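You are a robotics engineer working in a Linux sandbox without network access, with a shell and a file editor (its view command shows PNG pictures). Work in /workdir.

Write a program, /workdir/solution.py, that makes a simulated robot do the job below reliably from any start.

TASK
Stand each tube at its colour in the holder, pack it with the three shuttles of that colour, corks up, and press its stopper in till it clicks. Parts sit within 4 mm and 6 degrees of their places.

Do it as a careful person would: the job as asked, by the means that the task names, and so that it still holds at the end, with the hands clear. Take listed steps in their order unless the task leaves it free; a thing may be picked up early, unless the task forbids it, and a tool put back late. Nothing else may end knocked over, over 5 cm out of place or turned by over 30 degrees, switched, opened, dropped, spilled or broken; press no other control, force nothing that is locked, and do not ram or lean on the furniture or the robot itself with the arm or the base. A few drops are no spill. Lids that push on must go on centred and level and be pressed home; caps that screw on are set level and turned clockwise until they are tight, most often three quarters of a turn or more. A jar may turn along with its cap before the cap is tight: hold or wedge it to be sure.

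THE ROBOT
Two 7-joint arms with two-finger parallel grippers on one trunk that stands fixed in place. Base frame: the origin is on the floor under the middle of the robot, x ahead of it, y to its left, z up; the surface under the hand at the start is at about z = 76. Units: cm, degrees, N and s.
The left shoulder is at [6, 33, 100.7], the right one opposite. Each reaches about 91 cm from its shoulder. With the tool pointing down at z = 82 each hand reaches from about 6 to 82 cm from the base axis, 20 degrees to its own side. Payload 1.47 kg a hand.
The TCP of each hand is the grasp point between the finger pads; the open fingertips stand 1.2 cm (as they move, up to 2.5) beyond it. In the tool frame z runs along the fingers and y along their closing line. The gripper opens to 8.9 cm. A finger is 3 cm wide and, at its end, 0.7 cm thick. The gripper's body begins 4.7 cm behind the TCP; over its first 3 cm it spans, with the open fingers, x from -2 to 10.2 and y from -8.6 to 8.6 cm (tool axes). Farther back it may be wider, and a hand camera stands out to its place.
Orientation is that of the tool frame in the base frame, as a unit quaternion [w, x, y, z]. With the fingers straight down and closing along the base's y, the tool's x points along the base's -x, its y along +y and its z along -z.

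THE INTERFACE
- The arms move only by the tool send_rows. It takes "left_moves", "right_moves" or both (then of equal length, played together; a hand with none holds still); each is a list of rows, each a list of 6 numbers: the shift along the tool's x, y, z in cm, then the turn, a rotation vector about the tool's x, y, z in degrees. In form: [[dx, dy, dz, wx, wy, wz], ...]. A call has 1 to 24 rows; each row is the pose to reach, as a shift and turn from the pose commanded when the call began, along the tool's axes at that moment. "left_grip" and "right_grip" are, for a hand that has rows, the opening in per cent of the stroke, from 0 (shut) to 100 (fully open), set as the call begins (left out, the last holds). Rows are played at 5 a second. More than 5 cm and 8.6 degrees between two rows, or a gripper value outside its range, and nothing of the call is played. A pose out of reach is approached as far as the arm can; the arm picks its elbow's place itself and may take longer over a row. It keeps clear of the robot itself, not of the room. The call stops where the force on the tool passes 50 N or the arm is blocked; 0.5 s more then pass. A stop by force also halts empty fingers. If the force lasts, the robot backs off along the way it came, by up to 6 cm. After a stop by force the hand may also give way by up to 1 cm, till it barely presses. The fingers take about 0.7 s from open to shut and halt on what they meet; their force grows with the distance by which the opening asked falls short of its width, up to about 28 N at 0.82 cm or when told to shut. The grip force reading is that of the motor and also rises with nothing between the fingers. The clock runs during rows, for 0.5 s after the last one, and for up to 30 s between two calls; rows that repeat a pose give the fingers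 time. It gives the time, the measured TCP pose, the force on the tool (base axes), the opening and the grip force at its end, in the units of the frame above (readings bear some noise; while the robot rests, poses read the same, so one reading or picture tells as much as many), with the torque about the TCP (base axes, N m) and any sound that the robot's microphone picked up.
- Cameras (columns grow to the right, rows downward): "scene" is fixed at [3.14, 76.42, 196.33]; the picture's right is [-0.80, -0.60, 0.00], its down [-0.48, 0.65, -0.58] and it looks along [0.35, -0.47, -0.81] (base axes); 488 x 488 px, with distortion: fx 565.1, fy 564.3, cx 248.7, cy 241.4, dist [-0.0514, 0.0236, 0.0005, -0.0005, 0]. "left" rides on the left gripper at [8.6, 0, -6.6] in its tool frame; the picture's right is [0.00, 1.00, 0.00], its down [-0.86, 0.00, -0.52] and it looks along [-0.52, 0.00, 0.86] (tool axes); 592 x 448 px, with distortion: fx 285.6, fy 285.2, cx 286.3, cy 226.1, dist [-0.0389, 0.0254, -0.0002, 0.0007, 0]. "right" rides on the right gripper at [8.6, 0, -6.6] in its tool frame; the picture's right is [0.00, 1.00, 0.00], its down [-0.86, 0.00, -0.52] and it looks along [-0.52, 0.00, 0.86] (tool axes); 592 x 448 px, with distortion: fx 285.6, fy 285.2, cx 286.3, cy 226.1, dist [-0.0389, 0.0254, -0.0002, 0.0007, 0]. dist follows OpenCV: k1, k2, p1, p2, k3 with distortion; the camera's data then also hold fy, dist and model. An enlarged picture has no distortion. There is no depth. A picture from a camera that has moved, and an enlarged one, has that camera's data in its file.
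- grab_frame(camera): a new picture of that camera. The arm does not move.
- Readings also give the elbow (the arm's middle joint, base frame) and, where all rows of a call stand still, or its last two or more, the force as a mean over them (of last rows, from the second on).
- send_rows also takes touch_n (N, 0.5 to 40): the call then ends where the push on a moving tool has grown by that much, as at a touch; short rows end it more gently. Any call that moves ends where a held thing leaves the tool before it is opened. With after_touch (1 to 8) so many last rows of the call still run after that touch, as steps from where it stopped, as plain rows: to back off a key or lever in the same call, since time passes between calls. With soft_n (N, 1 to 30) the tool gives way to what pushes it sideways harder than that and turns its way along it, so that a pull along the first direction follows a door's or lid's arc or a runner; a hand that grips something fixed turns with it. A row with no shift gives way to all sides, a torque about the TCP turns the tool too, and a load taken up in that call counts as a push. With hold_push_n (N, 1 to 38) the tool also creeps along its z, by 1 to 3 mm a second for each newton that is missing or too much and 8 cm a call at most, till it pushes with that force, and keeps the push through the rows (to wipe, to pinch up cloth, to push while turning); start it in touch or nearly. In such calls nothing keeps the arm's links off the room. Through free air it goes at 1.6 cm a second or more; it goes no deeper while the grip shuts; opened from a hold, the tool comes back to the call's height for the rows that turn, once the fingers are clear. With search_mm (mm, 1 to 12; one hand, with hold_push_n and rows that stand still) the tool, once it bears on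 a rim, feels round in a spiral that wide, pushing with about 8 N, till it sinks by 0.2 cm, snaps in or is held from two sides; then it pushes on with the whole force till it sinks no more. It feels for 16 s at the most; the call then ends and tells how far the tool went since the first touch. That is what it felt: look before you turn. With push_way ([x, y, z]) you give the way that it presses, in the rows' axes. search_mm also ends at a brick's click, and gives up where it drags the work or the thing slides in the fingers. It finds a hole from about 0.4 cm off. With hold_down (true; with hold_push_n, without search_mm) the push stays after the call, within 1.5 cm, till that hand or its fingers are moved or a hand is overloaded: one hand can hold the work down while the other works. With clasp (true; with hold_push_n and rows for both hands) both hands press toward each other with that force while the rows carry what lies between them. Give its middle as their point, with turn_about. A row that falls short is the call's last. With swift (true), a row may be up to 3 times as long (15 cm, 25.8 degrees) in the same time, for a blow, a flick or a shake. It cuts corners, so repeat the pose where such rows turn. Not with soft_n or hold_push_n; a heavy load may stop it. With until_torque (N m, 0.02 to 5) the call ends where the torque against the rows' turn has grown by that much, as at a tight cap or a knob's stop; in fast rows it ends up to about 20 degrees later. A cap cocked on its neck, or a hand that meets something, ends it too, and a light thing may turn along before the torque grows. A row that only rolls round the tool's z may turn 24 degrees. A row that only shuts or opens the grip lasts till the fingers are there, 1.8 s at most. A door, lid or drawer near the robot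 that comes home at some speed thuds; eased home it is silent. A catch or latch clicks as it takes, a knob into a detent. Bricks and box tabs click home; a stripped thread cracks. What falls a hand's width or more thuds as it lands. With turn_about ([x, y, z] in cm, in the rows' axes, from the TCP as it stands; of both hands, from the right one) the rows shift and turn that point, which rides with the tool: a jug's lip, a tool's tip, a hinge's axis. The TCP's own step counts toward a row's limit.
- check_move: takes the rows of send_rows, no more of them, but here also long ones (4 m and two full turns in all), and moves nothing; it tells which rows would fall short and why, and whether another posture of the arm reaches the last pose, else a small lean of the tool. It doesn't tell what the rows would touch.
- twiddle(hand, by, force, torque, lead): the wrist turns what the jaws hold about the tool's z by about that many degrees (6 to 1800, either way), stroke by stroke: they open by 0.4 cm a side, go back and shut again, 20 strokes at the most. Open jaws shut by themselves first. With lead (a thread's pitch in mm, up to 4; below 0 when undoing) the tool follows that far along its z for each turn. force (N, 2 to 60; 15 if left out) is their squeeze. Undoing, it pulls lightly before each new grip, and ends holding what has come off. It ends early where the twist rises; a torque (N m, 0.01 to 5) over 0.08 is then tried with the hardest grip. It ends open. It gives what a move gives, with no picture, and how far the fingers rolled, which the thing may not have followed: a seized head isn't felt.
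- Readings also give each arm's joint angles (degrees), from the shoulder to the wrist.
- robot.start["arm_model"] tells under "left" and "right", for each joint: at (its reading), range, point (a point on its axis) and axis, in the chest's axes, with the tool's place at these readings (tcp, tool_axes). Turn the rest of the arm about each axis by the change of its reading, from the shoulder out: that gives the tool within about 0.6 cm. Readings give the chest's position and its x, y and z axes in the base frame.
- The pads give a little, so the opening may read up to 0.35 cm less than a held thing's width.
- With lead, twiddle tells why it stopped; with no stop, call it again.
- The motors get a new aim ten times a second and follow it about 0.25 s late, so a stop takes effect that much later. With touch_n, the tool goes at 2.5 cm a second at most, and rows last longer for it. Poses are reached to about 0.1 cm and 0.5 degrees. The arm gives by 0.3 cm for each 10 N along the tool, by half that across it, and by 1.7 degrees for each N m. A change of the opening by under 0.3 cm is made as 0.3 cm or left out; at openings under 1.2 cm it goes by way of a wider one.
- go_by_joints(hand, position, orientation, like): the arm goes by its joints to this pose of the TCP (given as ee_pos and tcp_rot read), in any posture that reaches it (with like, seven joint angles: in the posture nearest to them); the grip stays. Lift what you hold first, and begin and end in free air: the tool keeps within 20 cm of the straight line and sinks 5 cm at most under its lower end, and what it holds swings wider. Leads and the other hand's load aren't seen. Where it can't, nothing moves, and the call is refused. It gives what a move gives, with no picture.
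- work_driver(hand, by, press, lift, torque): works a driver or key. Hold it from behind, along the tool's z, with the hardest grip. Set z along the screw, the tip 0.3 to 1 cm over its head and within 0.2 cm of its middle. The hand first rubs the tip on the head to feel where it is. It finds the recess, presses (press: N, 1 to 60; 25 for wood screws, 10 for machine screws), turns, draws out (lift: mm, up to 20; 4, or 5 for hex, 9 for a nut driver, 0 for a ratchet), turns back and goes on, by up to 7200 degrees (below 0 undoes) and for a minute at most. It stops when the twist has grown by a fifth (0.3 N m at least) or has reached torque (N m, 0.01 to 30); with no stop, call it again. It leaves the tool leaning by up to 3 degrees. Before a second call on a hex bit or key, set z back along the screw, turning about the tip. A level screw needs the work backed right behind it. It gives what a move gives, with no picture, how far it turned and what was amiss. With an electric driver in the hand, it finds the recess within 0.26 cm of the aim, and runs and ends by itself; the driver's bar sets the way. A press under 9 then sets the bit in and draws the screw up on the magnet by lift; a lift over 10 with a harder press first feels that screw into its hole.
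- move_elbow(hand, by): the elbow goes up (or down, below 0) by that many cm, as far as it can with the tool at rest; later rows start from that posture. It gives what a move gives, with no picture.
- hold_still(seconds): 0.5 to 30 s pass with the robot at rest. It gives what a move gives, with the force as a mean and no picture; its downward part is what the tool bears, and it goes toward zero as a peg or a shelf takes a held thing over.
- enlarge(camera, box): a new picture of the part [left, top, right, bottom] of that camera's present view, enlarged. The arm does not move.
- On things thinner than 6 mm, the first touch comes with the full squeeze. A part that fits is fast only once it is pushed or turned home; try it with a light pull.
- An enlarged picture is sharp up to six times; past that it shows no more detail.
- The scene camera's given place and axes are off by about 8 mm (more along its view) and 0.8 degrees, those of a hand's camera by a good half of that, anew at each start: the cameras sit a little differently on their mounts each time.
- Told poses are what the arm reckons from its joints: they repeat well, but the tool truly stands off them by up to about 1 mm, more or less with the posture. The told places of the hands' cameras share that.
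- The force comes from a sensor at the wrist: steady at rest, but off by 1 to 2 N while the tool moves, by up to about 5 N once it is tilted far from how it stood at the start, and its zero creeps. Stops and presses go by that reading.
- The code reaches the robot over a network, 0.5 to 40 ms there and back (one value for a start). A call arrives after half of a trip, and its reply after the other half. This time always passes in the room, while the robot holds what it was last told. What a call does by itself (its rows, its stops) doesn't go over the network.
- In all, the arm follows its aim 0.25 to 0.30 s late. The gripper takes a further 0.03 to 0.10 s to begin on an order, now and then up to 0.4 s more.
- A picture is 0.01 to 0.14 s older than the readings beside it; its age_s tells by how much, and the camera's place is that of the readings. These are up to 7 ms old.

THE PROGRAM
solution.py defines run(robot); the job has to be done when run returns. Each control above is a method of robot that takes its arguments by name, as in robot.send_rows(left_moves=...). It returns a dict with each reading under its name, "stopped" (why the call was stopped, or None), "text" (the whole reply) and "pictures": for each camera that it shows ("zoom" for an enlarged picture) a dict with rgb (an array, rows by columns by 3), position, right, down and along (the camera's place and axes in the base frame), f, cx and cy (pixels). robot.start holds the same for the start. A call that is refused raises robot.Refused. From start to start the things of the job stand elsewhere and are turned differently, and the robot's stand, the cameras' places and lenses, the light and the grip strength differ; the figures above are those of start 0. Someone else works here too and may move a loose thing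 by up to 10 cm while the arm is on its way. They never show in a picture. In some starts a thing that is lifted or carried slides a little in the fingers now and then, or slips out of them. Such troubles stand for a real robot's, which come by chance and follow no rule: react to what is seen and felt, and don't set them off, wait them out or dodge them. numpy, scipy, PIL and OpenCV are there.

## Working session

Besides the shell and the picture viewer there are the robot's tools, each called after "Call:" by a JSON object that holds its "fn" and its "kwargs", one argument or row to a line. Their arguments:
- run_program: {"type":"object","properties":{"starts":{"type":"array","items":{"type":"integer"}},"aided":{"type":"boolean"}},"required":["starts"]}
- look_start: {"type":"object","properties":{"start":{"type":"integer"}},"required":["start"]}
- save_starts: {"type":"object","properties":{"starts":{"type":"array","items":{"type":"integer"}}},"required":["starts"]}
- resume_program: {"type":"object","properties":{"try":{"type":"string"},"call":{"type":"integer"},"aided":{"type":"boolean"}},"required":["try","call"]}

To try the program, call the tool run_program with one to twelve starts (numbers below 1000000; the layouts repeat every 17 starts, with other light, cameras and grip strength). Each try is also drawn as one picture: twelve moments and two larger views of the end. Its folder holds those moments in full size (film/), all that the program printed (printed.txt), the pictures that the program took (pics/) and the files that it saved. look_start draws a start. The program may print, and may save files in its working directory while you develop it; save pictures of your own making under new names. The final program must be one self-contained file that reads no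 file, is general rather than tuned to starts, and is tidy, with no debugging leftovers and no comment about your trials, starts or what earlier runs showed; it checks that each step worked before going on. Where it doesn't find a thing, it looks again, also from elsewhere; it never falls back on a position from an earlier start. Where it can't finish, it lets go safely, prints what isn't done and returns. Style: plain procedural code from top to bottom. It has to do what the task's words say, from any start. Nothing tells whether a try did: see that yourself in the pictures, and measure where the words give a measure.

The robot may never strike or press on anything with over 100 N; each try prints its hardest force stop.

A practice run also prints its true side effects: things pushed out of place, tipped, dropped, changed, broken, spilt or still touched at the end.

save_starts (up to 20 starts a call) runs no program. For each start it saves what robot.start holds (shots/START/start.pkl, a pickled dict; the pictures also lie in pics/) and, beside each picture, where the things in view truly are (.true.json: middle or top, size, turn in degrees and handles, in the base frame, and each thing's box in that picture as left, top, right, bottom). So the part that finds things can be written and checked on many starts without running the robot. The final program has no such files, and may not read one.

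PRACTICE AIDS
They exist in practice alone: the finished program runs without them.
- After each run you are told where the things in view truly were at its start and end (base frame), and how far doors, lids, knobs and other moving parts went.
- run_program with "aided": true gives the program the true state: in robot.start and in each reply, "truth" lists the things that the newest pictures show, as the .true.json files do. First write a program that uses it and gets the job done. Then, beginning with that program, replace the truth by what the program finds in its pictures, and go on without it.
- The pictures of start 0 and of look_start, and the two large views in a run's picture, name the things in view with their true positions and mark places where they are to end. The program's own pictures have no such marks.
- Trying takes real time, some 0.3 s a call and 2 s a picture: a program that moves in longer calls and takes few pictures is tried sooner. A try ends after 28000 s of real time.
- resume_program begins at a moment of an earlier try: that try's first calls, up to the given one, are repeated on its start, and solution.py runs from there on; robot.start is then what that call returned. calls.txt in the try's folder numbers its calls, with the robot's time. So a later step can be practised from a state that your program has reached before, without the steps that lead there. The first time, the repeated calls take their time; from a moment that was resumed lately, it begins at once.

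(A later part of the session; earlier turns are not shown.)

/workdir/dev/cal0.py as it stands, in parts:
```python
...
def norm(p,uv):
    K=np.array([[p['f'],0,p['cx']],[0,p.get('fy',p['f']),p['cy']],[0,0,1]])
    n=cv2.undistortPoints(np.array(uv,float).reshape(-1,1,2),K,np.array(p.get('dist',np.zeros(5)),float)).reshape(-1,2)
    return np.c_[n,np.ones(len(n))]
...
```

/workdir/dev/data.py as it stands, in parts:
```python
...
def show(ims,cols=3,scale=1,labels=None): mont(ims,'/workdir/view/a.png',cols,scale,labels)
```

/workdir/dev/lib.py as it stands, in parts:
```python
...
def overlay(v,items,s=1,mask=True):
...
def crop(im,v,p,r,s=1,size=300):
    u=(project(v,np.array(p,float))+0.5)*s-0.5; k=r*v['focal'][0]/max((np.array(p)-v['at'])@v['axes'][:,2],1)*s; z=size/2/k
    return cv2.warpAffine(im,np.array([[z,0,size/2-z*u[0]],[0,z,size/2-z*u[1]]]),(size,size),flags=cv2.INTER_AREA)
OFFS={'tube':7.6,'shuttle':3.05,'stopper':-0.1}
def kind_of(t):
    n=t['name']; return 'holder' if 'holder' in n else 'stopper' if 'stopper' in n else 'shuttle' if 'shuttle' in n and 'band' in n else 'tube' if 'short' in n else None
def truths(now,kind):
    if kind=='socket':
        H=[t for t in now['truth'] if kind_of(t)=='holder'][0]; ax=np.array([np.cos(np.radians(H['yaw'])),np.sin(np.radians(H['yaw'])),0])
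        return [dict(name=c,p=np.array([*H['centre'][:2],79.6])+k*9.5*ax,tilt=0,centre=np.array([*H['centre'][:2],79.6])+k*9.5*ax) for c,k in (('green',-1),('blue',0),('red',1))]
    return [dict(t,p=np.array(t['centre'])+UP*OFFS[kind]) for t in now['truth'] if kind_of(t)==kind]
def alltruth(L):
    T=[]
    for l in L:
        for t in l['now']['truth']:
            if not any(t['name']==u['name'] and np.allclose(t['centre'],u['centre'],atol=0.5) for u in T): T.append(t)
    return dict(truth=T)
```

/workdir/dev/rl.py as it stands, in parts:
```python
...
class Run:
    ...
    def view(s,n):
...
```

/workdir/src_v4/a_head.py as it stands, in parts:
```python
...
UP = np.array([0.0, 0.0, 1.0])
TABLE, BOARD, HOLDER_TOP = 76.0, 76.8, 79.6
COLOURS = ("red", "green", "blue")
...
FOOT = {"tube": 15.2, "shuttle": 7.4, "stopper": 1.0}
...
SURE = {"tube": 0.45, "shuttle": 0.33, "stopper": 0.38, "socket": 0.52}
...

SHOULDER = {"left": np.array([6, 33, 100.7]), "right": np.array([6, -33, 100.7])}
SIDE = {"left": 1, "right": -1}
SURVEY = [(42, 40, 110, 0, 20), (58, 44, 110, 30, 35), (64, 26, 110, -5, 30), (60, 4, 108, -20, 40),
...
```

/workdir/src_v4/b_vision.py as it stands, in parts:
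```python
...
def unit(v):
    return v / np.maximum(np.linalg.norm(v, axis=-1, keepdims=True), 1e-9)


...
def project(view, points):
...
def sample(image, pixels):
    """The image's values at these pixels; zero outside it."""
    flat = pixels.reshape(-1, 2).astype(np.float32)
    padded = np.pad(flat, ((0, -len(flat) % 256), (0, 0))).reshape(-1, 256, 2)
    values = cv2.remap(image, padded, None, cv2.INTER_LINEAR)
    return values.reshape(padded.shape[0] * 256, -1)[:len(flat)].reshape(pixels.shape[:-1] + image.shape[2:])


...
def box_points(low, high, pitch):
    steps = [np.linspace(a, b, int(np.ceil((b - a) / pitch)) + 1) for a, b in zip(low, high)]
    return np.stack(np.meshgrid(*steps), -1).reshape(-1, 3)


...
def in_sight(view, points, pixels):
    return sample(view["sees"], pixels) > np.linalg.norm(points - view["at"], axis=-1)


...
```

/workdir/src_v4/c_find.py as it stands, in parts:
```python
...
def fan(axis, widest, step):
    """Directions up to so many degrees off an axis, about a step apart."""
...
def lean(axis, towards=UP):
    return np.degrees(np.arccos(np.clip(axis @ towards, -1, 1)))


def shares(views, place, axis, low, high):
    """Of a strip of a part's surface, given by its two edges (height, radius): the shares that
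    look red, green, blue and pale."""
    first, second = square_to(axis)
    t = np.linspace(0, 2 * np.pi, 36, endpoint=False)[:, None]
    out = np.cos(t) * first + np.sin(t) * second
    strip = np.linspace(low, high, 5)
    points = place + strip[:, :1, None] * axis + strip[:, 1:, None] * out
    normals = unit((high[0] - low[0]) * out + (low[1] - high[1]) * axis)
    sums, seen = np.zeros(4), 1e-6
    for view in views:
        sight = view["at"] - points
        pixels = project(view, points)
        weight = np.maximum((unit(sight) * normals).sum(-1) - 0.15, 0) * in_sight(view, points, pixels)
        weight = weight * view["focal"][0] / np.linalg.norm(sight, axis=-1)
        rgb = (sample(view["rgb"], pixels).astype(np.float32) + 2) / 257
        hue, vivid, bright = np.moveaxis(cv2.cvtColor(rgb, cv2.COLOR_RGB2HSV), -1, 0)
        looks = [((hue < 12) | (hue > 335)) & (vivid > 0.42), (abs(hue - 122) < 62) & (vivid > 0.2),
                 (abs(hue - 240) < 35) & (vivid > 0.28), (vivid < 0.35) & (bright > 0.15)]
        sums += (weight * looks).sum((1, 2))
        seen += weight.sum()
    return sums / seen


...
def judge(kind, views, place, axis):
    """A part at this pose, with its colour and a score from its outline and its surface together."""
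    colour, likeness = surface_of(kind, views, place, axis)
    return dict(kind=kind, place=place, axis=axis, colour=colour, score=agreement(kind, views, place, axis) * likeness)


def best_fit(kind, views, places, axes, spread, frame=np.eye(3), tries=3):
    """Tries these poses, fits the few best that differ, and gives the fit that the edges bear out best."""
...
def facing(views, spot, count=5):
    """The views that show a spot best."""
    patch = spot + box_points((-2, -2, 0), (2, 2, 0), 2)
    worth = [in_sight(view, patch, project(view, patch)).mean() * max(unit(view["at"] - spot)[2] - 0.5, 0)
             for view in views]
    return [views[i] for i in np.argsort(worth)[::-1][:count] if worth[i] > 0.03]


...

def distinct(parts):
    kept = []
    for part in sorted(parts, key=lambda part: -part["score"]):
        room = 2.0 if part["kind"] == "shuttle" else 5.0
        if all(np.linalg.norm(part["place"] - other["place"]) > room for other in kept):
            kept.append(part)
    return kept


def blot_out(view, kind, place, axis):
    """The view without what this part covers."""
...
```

Call:
{"fn": "run_program", "kwargs": {
  "starts": [150,151,152,153,154,155,156,157],
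  "aided": true
}}

```text
start 150: the program ran to its end; ended at 278 s after 199 calls; force stops 0; side effects: none; picture: runs/018_start150/film.png
truly, at the start (base frame, cm): tube holder middle [56.5, 9.8, 77.8], turned 122.0 degrees; short green tube middle [59.3, 32.6, 84.4], turned -88.0 degrees; green-band shuttle middle [51.2, -12.2, 81.1], turned 93.0 degrees; green-band shuttle middle [59.9, -32.7, 80.9], turned 8.0 degrees; green-band shuttle middle [67.1, -19.3, 81.1], turned 93.0 degrees; short blue tube middle [57.4, 54.9, 84.4], turned 49.0 degrees; blue-band shuttle middle [51.5, -20.0, 81.1], turned 93.0 degrees; blue-band shuttle middle [59.0, -11.8, 81.1], turned 93.0 degrees; blue-band shuttle middle [71.4, -28.9, 80.9], turned -43.0 degrees; short red tube middle [58.9, 42.1, 84.4], turned -88.0 degrees; red-band shuttle middle [51.9, -27.8, 81.1], turned 93.0 degrees; red-band shuttle middle [59.3, -19.6, 81.1], turned 93.0 degrees; red-band shuttle middle [66.7, -11.5, 81.1], turned 93.0 degrees; white tube stopper middle [46.2, 52.8, 78.0], turned 40.0 degrees; white tube stopper middle [50.2, 41.8, 78.0], turned 92.0 degrees; white tube stopper middle [47.8, 30.9, 78.0], turned 10.0 degrees
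truly, at the end (base frame, cm): tube holder middle [56.5, 9.8, 77.8], turned 122.0 degrees; short green tube middle [58.8, 26.5, 84.1], turned -116.0 degrees; green-band shuttle middle [53.3, 0.0, 80.0], turned -52.0 degrees; green-band shuttle middle [59.9, -32.7, 80.9], turned 8.0 degrees; green-band shuttle middle [67.1, -19.3, 81.1], turned 93.0 degrees; blue-band shuttle middle [66.7, 12.0, 77.9], turned 169.0 degrees; blue-band shuttle middle [59.0, -11.8, 81.1], turned 93.0 degrees; blue-band shuttle middle [71.4, -29.0, 80.9], turned -43.0 degrees; short red tube middle [51.5, 17.9, 84.8], turned -141.0 degrees; red-band shuttle middle [44.5, 1.3, 77.9], turned 115.0 degrees; red-band shuttle middle [59.3, -19.6, 81.1], turned 93.0 degrees; red-band shuttle middle [66.7, -11.5, 81.1], turned 93.0 degrees; white tube stopper middle [45.3, 52.6, 77.9], turned 43.0 degrees; white tube stopper middle [49.8, 40.8, 78.0], turned 91.0 degrees; white tube stopper middle [47.8, 30.9, 78.0], turned 10.0 degrees; tube board middle [54.6, 42.0, 76.4], turned -88.0 degrees
[]

start 151: the program ran to its end; ended at 269 s after 193 calls; force stops 0; side effects: none; picture: runs/018_start151/film.png
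truly, at the start (base frame, cm): tube holder middle [65.5, 1.1, 77.8], turned 35.0 degrees; short green tube middle [68.8, 23.7, 84.4], turned -94.0 degrees; green-band shuttle middle [55.9, -17.9, 80.8], turned -151.0 degrees; green-band shuttle middle [68.8, -37.3, 81.1], turned 91.0 degrees; green-band shuttle middle [76.4, -29.4, 81.1], turned 91.0 degrees; short blue tube middle [70.1, 42.7, 84.4], turned -94.0 degrees; blue-band shuttle middle [59.9, -27.5, 81.1], turned -83.0 degrees; blue-band shuttle middle [68.5, -21.7, 81.1], turned 91.0 degrees; blue-band shuttle middle [80.1, -41.9, 80.8], turned 30.0 degrees; short red tube middle [66.6, 32.8, 84.4], turned 168.0 degrees; red-band shuttle middle [61.0, -37.4, 81.1], turned 91.0 degrees; red-band shuttle middle [68.6, -29.5, 81.1], turned 91.0 degrees; red-band shuttle middle [76.3, -21.6, 81.1], turned 91.0 degrees; white tube stopper middle [61.4, 43.3, 78.0], turned 86.0 degrees; white tube stopper middle [57.5, 33.0, 78.0], turned 91.0 degrees; white tube stopper middle [60.1, 24.3, 78.0], turned 86.0 degrees
truly, at the end (base frame, cm): tube holder middle [65.5, 1.1, 77.8], turned 35.0 degrees; short green tube middle [45.5, 18.8, 79.4], turned -61.0 degrees; green-band shuttle middle [48.0, -18.4, 77.9], turned -3.0 degrees; green-band shuttle middle [68.8, -37.3, 81.1], turned 91.0 degrees; green-band shuttle middle [76.4, -29.4, 81.1], turned 91.0 degrees; short blue tube middle [50.7, 8.4, 79.4], turned -7.0 degrees; blue-band shuttle middle [58.1, 6.7, 79.4], turned 37.0 degrees; blue-band shuttle middle [68.5, -21.7, 81.1], turned 91.0 degrees; blue-band shuttle middle [80.1, -41.9, 80.8], turned 30.0 degrees; short red tube middle [33.4, 33.8, 79.5], turned 138.0 degrees; red-band shuttle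 middle [67.8, -2.1, 83.9], turned 149.0 degrees; red-band shuttle middle [68.6, -29.5, 81.1], turned 91.0 degrees; red-band shuttle middle [76.3, -21.6, 81.1], turned 91.0 degrees; white tube stopper middle [61.4, 43.3, 78.0], turned 86.0 degrees; white tube stopper middle [57.5, 33.0, 78.0], turned 91.0 degrees; white tube stopper middle [60.0, 25.7, 78.0], turned 87.0 degrees
[]

start 152: the program ran to its end; ended at 408 s after 293 calls; force stops 0; side effects: none; picture: runs/018_start152/film.png
truly, at the start (base frame, cm): tube holder middle [62.3, 2.6, 77.8], turned 171.0 degrees; short green tube middle [68.7, 20.9, 84.4], turned -88.0 degrees; green-band shuttle middle [60.2, -21.7, 81.1], turned 90.0 degrees; green-band shuttle middle [67.5, -39.7, 81.1], turned -160.0 degrees; green-band shuttle middle [75.8, -29.5, 81.1], turned 90.0 degrees; short blue tube middle [69.0, 43.0, 84.4], turned 109.0 degrees; blue-band shuttle middle [60.2, -29.5, 81.1], turned 90.0 degrees; blue-band shuttle middle [68.0, -21.7, 81.1], turned 90.0 degrees; blue-band shuttle middle [75.8, -37.3, 81.1], turned 90.0 degrees; short red tube middle [68.4, 30.3, 84.4], turned -88.0 degrees; red-band shuttle middle [56.4, -42.4, 80.8], turned 50.0 degrees; red-band shuttle middle [68.0, -29.5, 81.1], turned 90.0 degrees; red-band shuttle middle [80.0, -19.9, 80.9], turned 76.0 degrees; white tube stopper middle [59.4, 39.6, 78.0], turned 92.0 degrees; white tube stopper middle [59.7, 30.1, 78.0], turned 92.0 degrees; white tube stopper middle [57.7, 20.3, 78.0], turned -2.0 degrees
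truly, at the end (base frame, cm): tube holder middle [62.3, 2.6, 77.8], turned 171.0 degrees; short green tube middle [71.7, 1.0, 84.8], turned -128.0 degrees; green-band shuttle middle [67.6, -11.1, 77.9], turned 29.0 degrees; green-band shuttle middle [59.4, -8.2, 78.0], turned -81.0 degrees; green-band shuttle middle [75.8, -29.5, 81.1], turned 90.0 degrees; short blue tube middle [62.3, 2.6, 84.8], turned 72.0 degrees; blue-band shuttle middle [53.6, -10.5, 77.9], turned 91.0 degrees; blue-band shuttle middle [59.9, -18.7, 81.1], turned 140.0 degrees; blue-band shuttle middle [75.8, -37.3, 81.1], turned 90.0 degrees; short red tube middle [53.0, 4.2, 84.8], turned -155.0 degrees; red-band shuttle middle [51.1, -31.6, 80.3], turned 69.0 degrees; red-band shuttle middle [52.9, -23.8, 77.9], turned 177.0 degrees; red-band shuttle middle [80.0, -19.9, 80.9], turned 76.0 degrees; white tube stopper middle [59.4, 39.6, 78.0], turned 92.0 degrees; white tube stopper middle [59.7, 30.1, 78.0], turned 92.0 degrees; white tube stopper middle [57.7, 20.3, 78.0], turned -2.0 degrees
[]

start 153: the program ran to its end; ended at 265 s after 196 calls; force stops 0; side effects: none; picture: runs/018_start153/film.png
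truly, at the start (base frame, cm): tube holder middle [54.4, 13.9, 77.8], turned 166.0 degrees; short green tube middle [58.8, 31.8, 84.4], turned -88.0 degrees; green-band shuttle middle [51.8, -11.7, 81.1], turned 86.0 degrees; green-band shuttle middle [58.6, -27.8, 81.1], turned 86.0 degrees; green-band shuttle middle [66.9, -20.5, 81.1], turned 86.0 degrees; short blue tube middle [58.1, 54.5, 84.4], turned 178.0 degrees; blue-band shuttle middle [51.3, -19.5, 81.1], turned 86.0 degrees; blue-band shuttle middle [59.6, -12.2, 81.1], turned 86.0 degrees; blue-band shuttle middle [66.6, -30.1, 81.1], turned 99.0 degrees; short red tube middle [58.5, 41.3, 84.4], turned -88.0 degrees; red-band shuttle middle [46.0, -30.1, 80.8], turned 112.0 degrees; red-band shuttle middle [59.1, -20.0, 81.1], turned 86.0 degrees; red-band shuttle middle [67.4, -12.7, 81.1], turned 86.0 degrees; white tube stopper middle [46.1, 55.5, 77.9], turned 176.0 degrees; white tube stopper middle [49.8, 41.0, 78.0], turned 92.0 degrees; white tube stopper middle [47.0, 28.3, 78.0], turned -107.0 degrees
truly, at the end (base frame, cm): tube holder middle [54.4, 13.9, 77.8], turned 166.0 degrees; short green tube middle [68.2, 28.4, 79.4], turned -36.0 degrees; green-band shuttle middle [61.1, -2.5, 77.9], turned 41.0 degrees; green-band shuttle middle [58.6, -27.8, 81.1], turned 86.0 degrees; green-band shuttle middle [66.9, -20.5, 81.1], turned 86.0 degrees; short blue tube middle [65.9, 41.3, 80.3], turned -16.0 degrees; blue-band shuttle middle [46.3, 7.0, 79.9], turned -39.0 degrees; blue-band shuttle middle [59.6, -12.2, 81.1], turned 86.0 degrees; blue-band shuttle middle [66.6, -30.1, 81.1], turned 99.0 degrees; short red tube middle [40.4, 25.8, 83.6], turned -160.0 degrees; red-band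 shuttle middle [30.2, 20.2, 77.9], turned -100.0 degrees; red-band shuttle middle [59.1, -20.0, 81.1], turned 86.0 degrees; red-band shuttle middle [67.4, -12.7, 81.1], turned 86.0 degrees; white tube stopper middle [46.1, 55.5, 77.9], turned 176.0 degrees; white tube stopper middle [48.7, 43.0, 78.0], turned 92.0 degrees; white tube stopper middle [54.8, 23.1, 77.2], turned -68.0 degrees
[]

start 154: the program ran to its end; ended at 403 s after 293 calls; force stops 0; side effects: none; picture: runs/018_start154/film.png
truly, at the start (base frame, cm): tube holder middle [59.1, 1.7, 77.8], turned 168.0 degrees; short green tube middle [63.8, 28.4, 84.4], turned -88.0 degrees; green-band shuttle middle [55.2, -14.3, 81.1], turned 6.0 degrees; green-band shuttle middle [64.6, -32.4, 81.1], turned 93.0 degrees; green-band shuttle middle [72.0, -24.2, 81.1], turned 93.0 degrees; short blue tube middle [63.1, 47.4, 84.4], turned -88.0 degrees; blue-band shuttle middle [56.5, -28.2, 81.1], turned 4.0 degrees; blue-band shuttle middle [63.6, -13.2, 81.1], turned 3.0 degrees; blue-band shuttle middle [73.3, -37.6, 80.9], turned 63.0 degrees; short red tube middle [63.5, 37.9, 84.4], turned -88.0 degrees; red-band shuttle middle [53.1, -36.5, 80.8], turned 88.0 degrees; red-band shuttle middle [64.2, -24.7, 81.1], turned 93.0 degrees; red-band shuttle middle [74.4, -13.5, 80.9], turned 100.0 degrees; white tube stopper middle [50.8, 50.7, 78.0], turned -162.0 degrees; white tube stopper middle [54.8, 37.5, 78.0], turned 92.0 degrees; white tube stopper middle [53.7, 25.4, 78.0], turned -57.0 degrees
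truly, at the end (base frame, cm): tube holder middle [59.1, 1.7, 77.8], turned 168.0 degrees; short green tube middle [68.5, -0.4, 84.8], turned -123.0 degrees; green-band shuttle middle [50.8, -7.9, 77.9], turned 102.0 degrees; green-band shuttle middle [74.5, -9.6, 77.9], turned 41.0 degrees; green-band shuttle middle [72.0, -24.2, 81.1], turned 93.0 degrees; short blue tube middle [59.2, 1.7, 84.8], turned -132.0 degrees; blue-band shuttle middle [67.5, -9.9, 78.3], turned -49.0 degrees; blue-band shuttle middle [56.9, -13.6, 81.1], turned -32.0 degrees; blue-band shuttle middle [73.3, -37.6, 80.9], turned 63.0 degrees; short red tube middle [49.8, 3.6, 84.8], turned -161.0 degrees; red-band shuttle middle [41.8, -26.6, 77.9], turned 88.0 degrees; red-band shuttle middle [44.7, -11.9, 77.9], turned -109.0 degrees; red-band shuttle middle [74.7, -13.8, 80.9], turned 99.0 degrees; white tube stopper middle [50.8, 50.7, 78.0], turned -162.0 degrees; white tube stopper middle [54.8, 37.5, 78.0], turned 92.0 degrees; white tube stopper middle [53.7, 25.4, 78.0], turned -57.0 degrees
[]

start 155: the program ran to its end; ended at 393 s after 292 calls; force stops 0; side effects: none; picture: runs/018_start155/film.png
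truly, at the start (base frame, cm): tube holder middle [65.9, -0.8, 77.8], turned 85.0 degrees; short green tube middle [68.1, 22.2, 84.4], turned -90.0 degrees; green-band shuttle middle [60.2, -21.7, 81.1], turned 90.0 degrees; green-band shuttle middle [68.0, -37.3, 81.1], turned 90.0 degrees; green-band shuttle middle [75.8, -29.5, 81.1], turned 90.0 degrees; short blue tube middle [68.3, 41.2, 84.4], turned -90.0 degrees; blue-band shuttle middle [60.2, -29.5, 81.1], turned 90.0 degrees; blue-band shuttle middle [68.0, -21.7, 81.1], turned 90.0 degrees; blue-band shuttle middle [79.8, -39.5, 80.9], turned -157.0 degrees; short red tube middle [68.2, 31.7, 84.4], turned -90.0 degrees; red-band shuttle middle [60.2, -37.3, 81.1], turned 90.0 degrees; red-band shuttle middle [68.0, -29.5, 81.1], turned 90.0 degrees; red-band shuttle middle [75.8, -21.7, 81.1], turned 90.0 degrees; white tube stopper middle [58.6, 45.9, 77.9], turned -17.0 degrees; white tube stopper middle [59.5, 31.7, 78.0], turned 90.0 degrees; white tube stopper middle [55.6, 20.7, 78.0], turned -64.0 degrees
truly, at the end (base frame, cm): tube holder middle [65.9, -0.8, 77.8], turned 85.0 degrees; short green tube middle [65.3, -10.2, 84.8], turned -141.0 degrees; green-band shuttle middle [77.3, -15.4, 77.9], turned 102.0 degrees; green-band shuttle middle [61.3, -36.2, 81.1], turned 112.0 degrees; green-band shuttle middle [75.8, -29.5, 81.1], turned 90.0 degrees; short blue tube middle [66.0, -0.8, 84.8], turned -140.0 degrees; blue-band shuttle middle [55.0, -6.2, 77.9], turned 52.0 degrees; blue-band shuttle middle [55.6, -26.9, 78.4], turned 139.0 degrees; blue-band shuttle middle [79.8, -39.5, 80.9], turned -157.0 degrees; short red tube middle [66.6, 8.6, 84.8], turned -147.0 degrees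; red-band shuttle middle [48.5, -1.3, 77.9], turned 177.0 degrees; red-band shuttle middle [68.0, -29.5, 81.1], turned 90.0 degrees; red-band shuttle middle [62.2, -21.8, 78.7], turned -173.0 degrees; white tube stopper middle [58.6, 45.9, 77.9], turned -17.0 degrees; white tube stopper middle [59.5, 31.7, 78.0], turned 90.0 degrees; white tube stopper middle [55.6, 20.7, 78.0], turned -64.0 degrees
[]

start 156: the program ran to its end; ended at 269 s after 201 calls; force stops 0; side effects: none; picture: runs/018_start156/film.png
truly, at the start (base frame, cm): tube holder middle [65.2, 3.8, 77.8], turned 175.0 degrees; short green tube middle [69.2, 21.3, 84.4], turned -90.0 degrees; green-band shuttle middle [60.1, -23.3, 81.1], turned 92.0 degrees; green-band shuttle middle [68.5, -38.5, 81.1], turned 92.0 degrees; green-band shuttle middle [76.0, -30.5, 81.1], turned 92.0 degrees; short blue tube middle [69.0, 40.3, 84.4], turned -90.0 degrees; blue-band shuttle middle [60.4, -31.0, 81.1], turned 92.0 degrees; blue-band shuttle middle [67.9, -23.0, 81.1], turned 92.0 degrees; blue-band shuttle middle [76.3, -38.3, 81.1], turned 92.0 degrees; short red tube middle [69.1, 30.8, 84.4], turned -90.0 degrees; red-band shuttle middle [55.6, -40.6, 80.9], turned 61.0 degrees; red-band shuttle middle [68.2, -30.8, 81.1], turned 92.0 degrees; red-band shuttle middle [75.7, -22.7, 81.1], turned 92.0 degrees; white tube stopper middle [56.0, 41.9, 78.0], turned -4.0 degrees; white tube stopper middle [60.4, 30.7, 78.0], turned 90.0 degrees; white tube stopper middle [58.8, 21.2, 78.0], turned 16.0 degrees
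truly, at the end (base frame, cm): tube holder middle [65.2, 3.8, 77.8], turned 175.0 degrees; short green tube middle [78.9, 20.0, 79.4], turned -13.0 degrees; green-band shuttle middle [63.3, -14.3, 77.9], turned -120.0 degrees; green-band shuttle middle [68.5, -38.5, 81.1], turned 92.0 degrees; green-band shuttle middle [76.0, -30.5, 81.1], turned 92.0 degrees; short blue tube middle [69.5, 39.3, 80.2], turned -44.0 degrees; blue-band shuttle middle [59.1, -3.4, 80.1], turned 6.0 degrees; blue-band shuttle middle [67.9, -23.0, 81.1], turned 92.0 degrees; blue-band shuttle middle [76.3, -38.3, 81.1], turned 92.0 degrees; short red tube middle [43.5, 27.1, 79.4], turned -109.0 degrees; red-band shuttle middle [46.3, -38.5, 77.9], turned 102.0 degrees; red-band shuttle middle [68.2, -30.8, 81.1], turned 92.0 degrees; red-band shuttle middle [75.7, -22.7, 81.1], turned 92.0 degrees; white tube stopper middle [56.0, 41.9, 78.0], turned -4.0 degrees; white tube stopper middle [59.1, 29.6, 78.0], turned 89.0 degrees; white tube stopper middle [66.1, 12.8, 77.2], turned -161.0 degrees
[]

start 157: the program ran to its end; ended at 385 s after 293 calls; force stops 0; side effects: none; picture: runs/018_start157/film.png
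truly, at the start (base frame, cm): tube holder middle [52.8, 1.4, 77.8], turned 163.0 degrees; short green tube middle [59.7, 21.1, 84.4], turned -87.0 degrees; green-band shuttle middle [46.1, -20.0, 80.9], turned 131.0 degrees; green-band shuttle middle [58.9, -37.2, 81.1], turned 88.0 degrees; green-band shuttle middle [66.9, -29.6, 81.1], turned 88.0 degrees; short blue tube middle [58.7, 40.1, 84.4], turned -87.0 degrees; blue-band shuttle middle [50.6, -32.8, 81.1], turned 5.0 degrees; blue-band shuttle middle [59.4, -21.6, 81.1], turned 88.0 degrees; blue-band shuttle middle [66.7, -37.4, 81.1], turned 88.0 degrees; short red tube middle [59.2, 30.6, 84.4], turned -87.0 degrees; red-band shuttle middle [49.0, -41.6, 80.9], turned -14.0 degrees; red-band shuttle middle [59.1, -29.4, 81.1], turned 88.0 degrees; red-band shuttle middle [68.5, -21.8, 81.1], turned 175.0 degrees; white tube stopper middle [45.6, 41.2, 78.0], turned -83.0 degrees; white tube stopper middle [50.5, 30.2, 78.0], turned 93.0 degrees; white tube stopper middle [48.0, 18.5, 78.0], turned 37.0 degrees
truly, at the end (base frame, cm): tube holder middle [52.8, 1.4, 77.8], turned 163.0 degrees; short green tube middle [62.1, -1.4, 84.8], turned -106.0 degrees; green-band shuttle middle [61.2, -16.4, 78.4], turned -147.0 degrees; green-band shuttle middle [59.0, -35.3, 81.1], turned 142.0 degrees; green-band shuttle middle [66.9, -29.6, 81.1], turned 88.0 degrees; short blue tube middle [52.8, 1.3, 84.8], turned -129.0 degrees; blue-band shuttle middle [50.2, -8.2, 80.3], turned 72.0 degrees; blue-band shuttle middle [39.1, -11.1, 77.9], turned 168.0 degrees; blue-band shuttle middle [66.7, -37.4, 81.1], turned 88.0 degrees; short red tube middle [43.8, 4.1, 84.8], turned -158.0 degrees; red-band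 shuttle middle [37.4, -39.8, 77.9], turned 146.0 degrees; red-band shuttle middle [35.6, -25.9, 77.9], turned 28.0 degrees; red-band shuttle middle [68.5, -21.8, 81.1], turned 175.0 degrees; white tube stopper middle [45.6, 41.2, 78.0], turned -83.0 degrees; white tube stopper middle [50.5, 30.2, 78.0], turned 93.0 degrees; white tube stopper middle [48.0, 18.5, 78.0], turned 37.0 degrees
[]
```

```bash
cd /workdir/dev && python3 - <<'E'
from rl import *
ims=[]
for s in range(150,158):
    r=Run(f'018_start{s}')
    ns=[n for n,l in r.shots.items() if 'survey' in l['stack']][10:20]
    T=alltruth([r.shots[n] for n in ns])['truth']
    print(s,[(t['name'].split()[0][:2]+t['name'].split()[-1][:2],t['centre'][2],t['tilt']) for t in T if kind_of(t) in OFFS and t['tilt']>20], [ (t['centre'],t['size'],t['yaw']) for t in T if 'leaf' in t['name']])
    ims.append(cv2.resize(cv2.imread(sorted(glob.glob(r.dir+'/film/*'))[-1])[...,::-1],None,fx=1,fy=1))
print(ims[0].shape)
show([cv2.resize(i,(400,int(400*i.shape[0]/i.shape[1])),interpolation=cv2.INTER_AREA) for i in ims],4,1)
E
```

```text
150 [('grsh', 80.0, 73), ('shtu', 79.4, 90), ('blsh', 77.9, 103), ('resh', 77.9, 103)] []
151 [('shtu', 79.4, 90), ('grsh', 77.9, 103), ('shtu', 79.4, 90), ('blsh', 79.4, 134), ('shtu', 79.5, 90)] []
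152 [('grsh', 77.9, 103), ('grsh', 78.0, 102), ('blsh', 77.9, 103), ('resh', 77.9, 104)] []
153 [('shtu', 79.4, 90), ('grsh', 77.9, 103), ('shtu', 80.3, 87), ('blsh', 79.9, 77), ('resh', 77.9, 104)] []
154 [('grsh', 77.9, 104), ('grsh', 77.9, 103), ('blsh', 78.3, 109), ('resh', 77.9, 104), ('resh', 77.9, 103)] []
155 [('grsh', 77.9, 104), ('blsh', 77.9, 103), ('blsh', 78.4, 97), ('resh', 77.9, 104), ('resh', 78.7, 102)] []
156 [('shtu', 79.4, 90), ('grsh', 77.9, 103), ('shtu', 80.2, 90), ('blsh', 80.1, 73), ('shtu', 79.4, 90), ('resh', 77.9, 103)] []
157 [('grsh', 78.4, 98), ('blsh', 77.9, 103), ('resh', 77.9, 103), ('resh', 77.9, 103)] []
(400, 640, 3)
```

View /workdir/view/a.png

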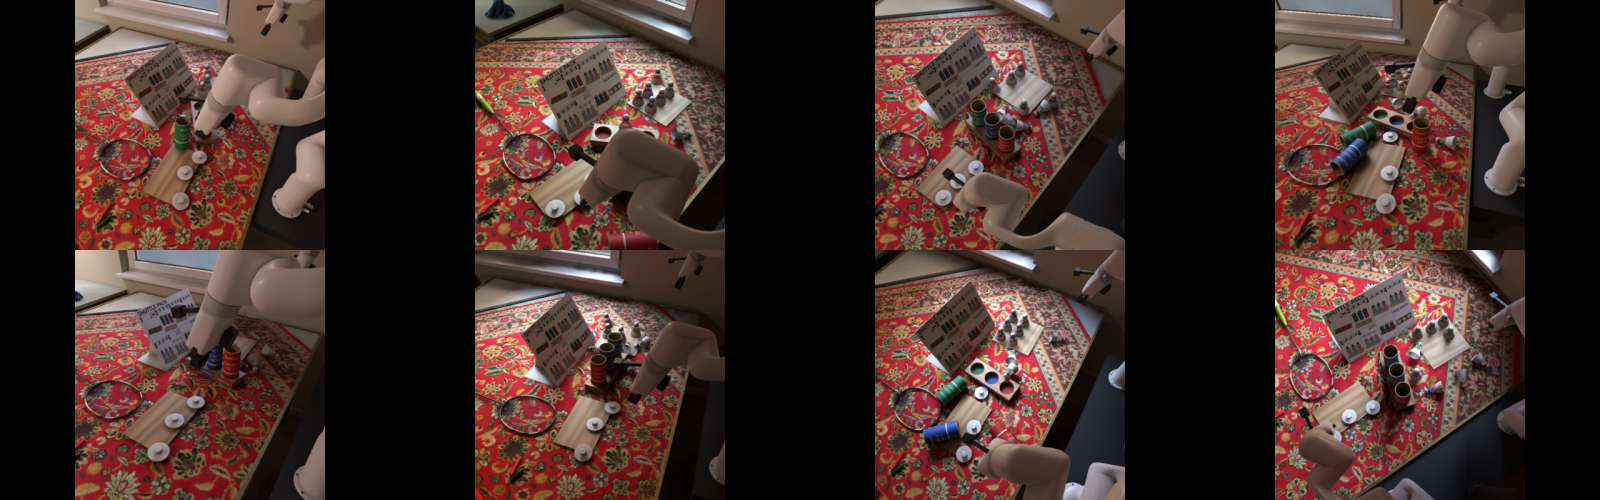

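```bash
cd /workdir/dev && python3 - <<'E'
from rl import *
ims=[]
for s in (152,154,157):
    r=Run(f'018_start{s}')
    ns=[n for n,l in r.shots.items() if 'survey' in l['stack']][:5]
    Vs=[r.view(n) for n in ns]
    T=truths(alltruth([r.shots[n] for n in ns]),'tube')
    for t in T:
        h=np.arange(0,-15.2,-0.05)[:,None,None]; a=np.linspace(0,2*np.pi,220)[None,:,None]
        out=np.cos(a)*[1,0,0]+np.sin(a)*[0,1,0]; P=t['p']+h*UP+3.5*out
        best=np.zeros(P.shape[:2]); im=np.zeros(P.shape,np.uint8)
        for v in Vs:
            px=project(v,P); w=(unit(v['at']-P)*out).sum(-1)*in_sight(v,P,px); m=w>best; best[m]=w[m]; im[m]=sample(v['rgb'],px)[m]
        for k in range(0,16): cv2.line(im,(0,k*20),(8 if k%5 else 16,k*20),(255,255,0),1)
        ims.append(im)
show(ims,5,1)
E
```

```text
(no output)
```

View /workdir/view/a.png

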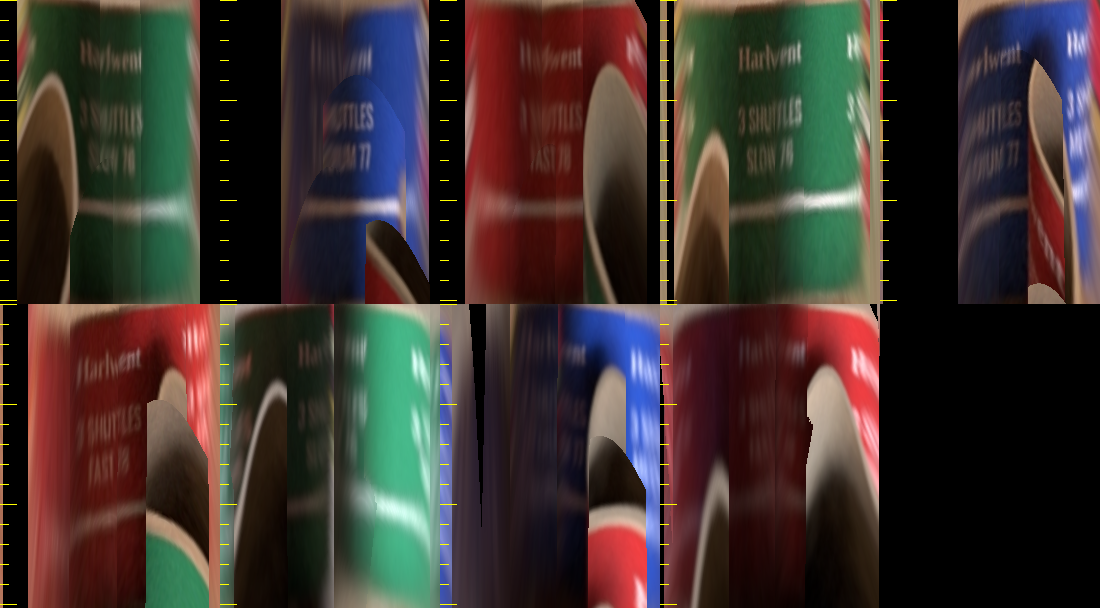

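```bash
cd /workdir && python3 - <<'E'
def sub(f,a,b):
    s=open('src/'+f).read(); assert s.count(a)==1,(f,a,s.count(a)); open('src/'+f,'w').write(s.replace(a,b))
sub('c_find.py','''def shares(views, place, axis, low, high):''','''def looks(view, points):
    """Of each point in a grid: whether it shows red, green, blue or pale, and whether it shows at all."""
    pixels = project(view, points)
    rgb = (sample(view["rgb"], pixels).astype(np.float32) + 2) / 257
    hue, vivid, bright = np.moveaxis(cv2.cvtColor(rgb, cv2.COLOR_RGB2HSV), -1, 0)
    return np.array([((hue < 12) | (hue > 335)) & (vivid > 0.42), (abs(hue - 122) < 62) & (vivid > 0.2),
                     (abs(hue - 240) < 35) & (vivid > 0.28), (vivid < 0.35) & (bright > 0.15),
                     bright > 0]) * np.float32(in_sight(view, points, pixels))


def shares(views, place, axis, low, high):''')
sub('c_find.py','''    sums, seen = np.zeros(4), 1e-6
    for view in views:
        sight = view["at"] - points
        pixels = project(view, points)
        weight = np.maximum((unit(sight) * normals).sum(-1) - 0.15, 0) * in_sight(view, points, pixels)
        weight = weight * view["focal"][0] / np.linalg.norm(sight, axis=-1)
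        rgb = (sample(view["rgb"], pixels).astype(np.float32) + 2) / 257
        hue, vivid, bright = np.moveaxis(cv2.cvtColor(rgb, cv2.COLOR_RGB2HSV), -1, 0)
        looks = [((hue < 12) | (hue > 335)) & (vivid > 0.42), (abs(hue - 122) < 62) & (vivid > 0.2),
                 (abs(hue - 240) < 35) & (vivid > 0.28), (vivid < 0.35) & (bright > 0.15)]
        sums += (weight * looks).sum((1, 2))
        seen += weight.sum()
    return sums / seen
''','''    sums = np.zeros(5)
    for view in views:
        sight = view["at"] - points
        weight = np.maximum((unit(sight) * normals).sum(-1) - 0.15, 0) / np.linalg.norm(sight, axis=-1)
        sums += (weight * view["focal"][0] * looks(view, points)).sum((1, 2))
    return sums[:4] / (sums[4] + 1e-6)
''')
E
cat > dev/ly.py <<'E'
from rl import *
import functools
def scenes():
    for name in [f'018_start{s}' for s in range(150,158)]+['017_start140','015_start127']:
        r=Run(name); ns=[n for n,l in r.shots.items() if 'survey' in l['stack']]
        ns=ns[10:20] if name!='015_start127' else list(range(99,109))
        T=alltruth([r.shots[n] for n in ns[::-1]])
        yield name,[r.view(n) for n in ns],T
def colour_of(t): return [c for c in COLOURS if c in t['name']][0]
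E
cd dev && python3 - <<'E'
from ly import *
ims=[]
for name,Vs,T in scenes():
    if name[-3:] not in ('152','156','151'): continue
    for z in ((78.7,) if name[-3:]=='152' else (82.5,)):
        x,y=np.arange(26,90,0.25),np.arange(-50,65,0.25); spots=np.stack(np.broadcast_arrays(x[:,None],y[None],z),-1)
        t=time.time(); S=sum(looks(v,spots)*(unit(v['at']-spots)[...,2]>0.55) for v in Vs); S=S[:4]/(S[4]+0.5); print(time.time()-t)
        im=np.clip(np.moveaxis(S[:3],0,-1)+S[3][...,None],0,1)
        ims.append(cv2.resize((im[::-1,::-1]*255).astype(np.uint8),None,fx=1.6,fy=1.6))
show(ims,2,1)
E
```

```text
0.1362156867980957
0.11554813385009766
0.12354278564453125
```

View /workdir/view/a.png

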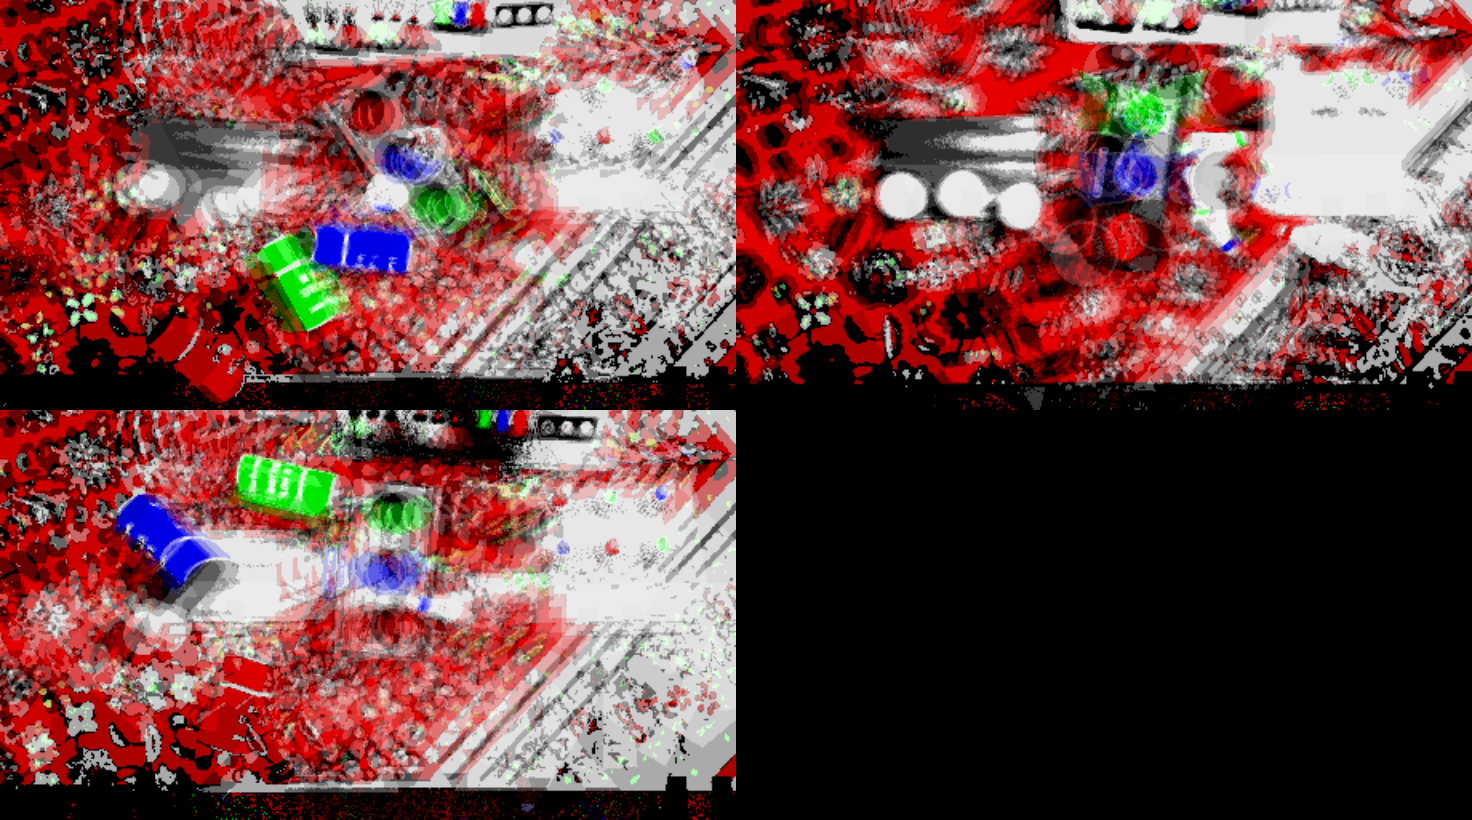

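```bash
cd /workdir && python3 - <<'E'
def sub(f,a,b):
    s=open('src/'+f).read(); assert s.count(a)==1,(f,a,s.count(a)); open('src/'+f,'w').write(s.replace(a,b))
sub('c_find.py','''def distinct(parts):''','''def fit_lying(kind, views, place, axis):
    """The best pose of a part that lies on its side about so."""
    aside = unit(np.cross(UP, axis))
    own = np.column_stack([np.cross(aside, axis), aside, axis])
    (wide, long, widest, step), middle = PLAY[kind], place - PIVOT[kind] * axis
    for share in (1, 0.4):
        axes = fan(axis, share * widest, share * step)[:, None]
        middles = middle + share * box_points((-0.4, -wide, -long), (0.4, wide, long), 0.4) @ own.T
        place, axis = best_fit(kind, views, middles + PIVOT[kind] * axes, axes, (0.3, 0.3, 0.3, 3, 3, 3), tries=2)
        middle = place - PIVOT[kind] * axis
    if kind == "tube":
        ends = [(place, axis), (place - FOOT[kind] * axis, -axis)]
        place, axis = max(ends, key=lambda pose: shares(views, *pose, (STRIPE - 0.15, 3.5), (STRIPE + 0.15, 3.5))[3])
    return judge(kind, views, place, axis)


def find_lying(kind, colour, views, middle, half, count):
    """The parts of a kind and colour that lie on their sides in a level square, the surest first."""
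    x, y = (m + np.arange(-h, h, 0.25) for m, h in zip(middle, half))
    cells = np.stack(np.meshgrid(np.arange(len(x)), np.arange(len(y))), -1)
    turns = np.radians(np.arange(0, 360, 7.5))
    ways, tries = np.c_[np.cos(turns), np.sin(turns)], []
    for height, slope in RESTS[kind]:
        spots = np.stack(np.broadcast_arrays(x[None], y[:, None], height + 0.95 * WIDTH[kind]), -1)
        tints = sum(looks(view, spots) * (unit(view["at"] - spots)[..., 2] > 0.55) for view in views)
        tints = np.float32(np.log(0.15 + tints[[COLOURS.index(colour), 3]] / (tints[4] + 0.3)))
        tints = [cv2.GaussianBlur(tint, (0, 0), 0.7) + 2 for tint in tints]
        scores = np.array([sum(weight * sample(tints[pale], cells + 4 * (along * way + aside * way[::-1] * [-1, 1]))
                               for along, aside, pale, weight in PATTERN[kind]) for way in ways])
        best = scores.max(0)
        for row, column in np.argwhere((best == maximum_filter(best, 13)) & (best > 0.8 * best.max())):
            axis = unit(np.r_[ways[scores[:, row, column].argmax()], np.tan(np.radians(slope))])
            tries.append((best[row, column], np.array([x[column], y[row], height]), axis))
    tries.sort(key=lambda one: -one[0])
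    return tries
    found = [fit_lying(kind, facing(views, spot, 4), spot, axis) for _, spot, axis in tries[:count]]
    return distinct([part for part in found if part["score"] > SURE[kind] and part["colour"] == colour])


def distinct(parts):''')
sub('a_head.py','''
SHOULDER =''','''
# A part on its side: how its head may rest (height, slope of the axis), and the pattern that it shows
# from above (along the axis, aside of it, pale or coloured, weight).
STRIPE = -10.4
WIDTH = {"tube": 3.5, "shuttle": 1.27}
RESTS = {"tube": [(TABLE + 3.5, 0), (BOARD + 3.5, 0)],
         "shuttle": [(TABLE + 1.27, -14), (BOARD + 1.27, -11), (HOLDER_TOP + 1.27, 16)]}
PATTERN = {"tube": [(along, aside, 0, 0.5) for along in (-1, -4.4, -9.3, -11.5, -13, -14.5) for aside in (-2, 0, 2)]
           + [(STRIPE, aside, 1, 1) for aside in (-1, 0, 1)],
           "shuttle": [(-0.3, -0.4, 0, 1.5), (-0.3, 0.4, 0, 1.5), (0.7, 0, 1, 1), (-1.3, 0, 1, 0.5)]
           + [(along, aside * along, 1, 0.4) for along in (-3.5, -5, -6.3) for aside in (-0.25, 0, 0.25)]}
PLAY = {"tube": (1.2, 0.8, 10, 3.3), "shuttle": (0.4, 0.4, 24, 6)}
PIVOT = {"tube": 7.6, "shuttle": 0.5}

SHOULDER =''')
E
cd dev && cat > t32.py <<'E'
from ly import *
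for name,Vs,T in scenes():
    o=[]
    for kind in ('tube','shuttle'):
        for c in COLOURS:
            L=[t for t in truths(T,kind) if t['tilt']>45 and colour_of(t)==c]
            if not L: continue
            t0=time.time(); R=find_lying(kind,c,Vs,np.array([58,5]),np.array([32,64]),8); dt=time.time()-t0
            for t in L:
                d=[np.linalg.norm((p-(7.6 if kind=='tube' else 3.05)*a-t['centre'])[:2]) for s,p,a in R]
                k=[i for i,x in enumerate(d) if x<(2 if kind=='tube' else 1.3)]
                o.append(f"{c[0]}{kind[0]}:{k[0] if k else 'X'}/{len(R)}"+('' if k and k[0]<6 else str(t['centre'])+str(t['tilt'])))
    print(name[-3:],' '.join(o),'%.1fs'%dt)
E
python3 t32.py
```

```text
150 bt:X/39[31.4, 75.2, 79.4]90 rs:0/194 gs:0/34 bs:0/13 2.3s
151 rt:0/262 gt:0/5 bt:0/3 gs:0/67 bs:1/39 2.2s
152 rs:0/342 gs:0/32 gs:6/32[59.4, -8.2, 78.0]102 bs:0/22 2.4s
153 gt:0/6 bt:0/7 rs:0/279 gs:0/24 bs:0/74 2.1s
154 rs:2/184 rs:8/184[44.7, -11.9, 77.9]103 gs:1/30 gs:X/30[74.5, -9.6, 77.9]103 bs:1/15 2.1s
155 rs:0/256 rs:1/256 gs:0/17 bs:X/6[55.0, -6.2, 77.9]103 bs:0/6 2.2s
156 rt:0/249 gt:0/13 bt:0/2 rs:0/438 gs:0/155 bs:0/50 2.0s
157 rs:1/579 rs:0/579 gs:X/33[61.2, -16.4, 78.4]98 bs:0/25 2.1s
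140 gt:0/10 2.3s
127 bs:0/29 2.2s
```

```bash
cd /workdir && python3 - <<'E'
def sub(f,a,b):
    s=open('src/'+f).read(); assert s.count(a)==1,(f,a,s.count(a)); open('src/'+f,'w').write(s.replace(a,b))
sub('c_find.py','''    return tries
''','')
sub('c_find.py','''(best > 0.8 * best.max())''','''(best > 0.5 * best.max())''')
sub('c_find.py','''    found = [fit_lying(kind, facing(views, spot, 4), spot, axis) for _, spot, axis in tries[:count]]
    return distinct([part for part in found if part["score"] > SURE[kind] and part["colour"] == colour])
''','''    tries = [(facing(views, spot - PIVOT[kind] * axis, 4), spot, axis) for _, spot, axis in tries[:count]]
    found = [fit_lying(kind, *one) for one in tries if one[0]]
    return distinct([part for part in found if part["score"] > SURE[kind] and part["colour"] == colour])
''')
E
cd dev && cat > t33.py <<'E'
import lib
from ly import *
lib.SURE.update(tube=0.2,shuttle=0.2)
for name,Vs,T in list(scenes())[int(sys.argv[1])::2]:
    o=[]
    for t in truths(T,'tube'):
        if t['tilt']<3: Vs=[blot_out(v,'tube',t['p'],UP) for v in Vs]
    for kind in ('tube','shuttle'):
        for c in COLOURS:
            L=[t for t in truths(T,kind) if t['tilt']>45 and colour_of(t)==c]
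            if not L: continue
            t0=time.time(); R=find_lying(kind,c,Vs,np.array([58,5]),np.array([32,64]),8); dt=time.time()-t0
            used=set()
            for t in L:
                d=[np.linalg.norm((p['place']-(7.6 if kind=='tube' else 3.05)*p['axis']-t['centre'])) for p in R]
                k=[i for i,x in enumerate(d) if x<(2 if kind=='tube' else 1.3)]; used|=set(k)
                o.append(f"{c[0]}{kind[0]}:"+(f"e{d[k[0]]:.2f} dt{lean(R[k[0]]['axis'])-t['tilt']:.0f} s{R[k[0]]['score']:.2f}" if k else 'X'+str(t['centre'])+str(t['tilt'])))
            o+=[f"F{p['score']:.2f}" for i,p in enumerate(R) if i not in used]
    print(name[-3:],' | '.join(o),'%.1fs'%dt,flush=True)
E
export OMP_NUM_THREADS=1; python3 t33.py 0 > /tmp/a0 & python3 t33.py 1 > /tmp/a1; wait; cat /tmp/a0 /tmp/a1
```

```text
150 bt:X[31.4, 75.2, 79.4]90 | F0.22 | rs:e0.19 dt-2 s0.48 | gs:e0.15 dt3 s0.56 | bs:e0.06 dt-1 s0.55 11.8s
152 rs:e0.26 dt-4 s0.52 | gs:e0.16 dt-2 s0.52 | gs:e0.43 dt-2 s0.32 | F0.26 | bs:e0.05 dt-2 s0.47 11.0s
154 rs:e0.21 dt-1 s0.41 | rs:e0.28 dt-4 s0.29 | gs:e0.35 dt-1 s0.53 | gs:e0.20 dt-2 s0.45 | bs:e0.14 dt-2 s0.47 10.6s
156 rt:e0.40 dt-3 s0.63 | gt:e0.59 dt2 s0.67 | F0.23 | bt:e0.33 dt0 s0.62 | rs:e0.25 dt-2 s0.53 | gs:e0.22 dt-1 s0.53 | F0.21 | bs:e0.48 dt1 s0.45 11.1s
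140 gt:e0.35 dt-1 s0.62 | F0.25 15.5s
151 rt:e0.07 dt1 s0.60 | gt:e0.09 dt-0 s0.60 | F0.28 | bt:e0.14 dt-0 s0.65 | gs:e0.17 dt-0 s0.48 | bs:e0.22 dt1 s0.44 11.4s
153 gt:e0.26 dt-0 s0.60 | bt:e0.26 dt2 s0.68 | F0.20 | rs:e0.26 dt2 s0.60 | gs:e0.18 dt-2 s0.60 | F0.25 | bs:e0.17 dt-3 s0.55 10.2s
155 rs:e0.34 dt-1 s0.53 | rs:e0.24 dt-2 s0.55 | F0.22 | gs:X[77.3, -15.4, 77.9]104 | bs:X[55.0, -6.2, 77.9]103 | bs:e0.15 dt-2 s0.50 | F0.21 11.1s
157 rs:e0.29 dt-1 s0.52 | rs:e0.17 dt0 s0.33 | gs:e0.17 dt-3 s0.56 | bs:e0.29 dt-0 s0.49 10.7s
127 bs:e0.11 dt0 s0.62 | F0.22 10.9s
```

```bash
cd /workdir/dev && python3 - <<'E'
from ly import *
for name,Vs,T in scenes():
    if name[-3:]!='155': continue
    ims=[]
    for p in ([55.0,-6.2,77.9],[77.3,-15.4,77.9]):
        p=np.array(p)
        for v in facing(Vs,p,5): ims.append(crop(overlay(v,[]),v,p,8,1,220))
        while len(ims)%5: ims.append(ims[0]*0)
    show(ims,5,1); break
E
```

```text
(no output)
```

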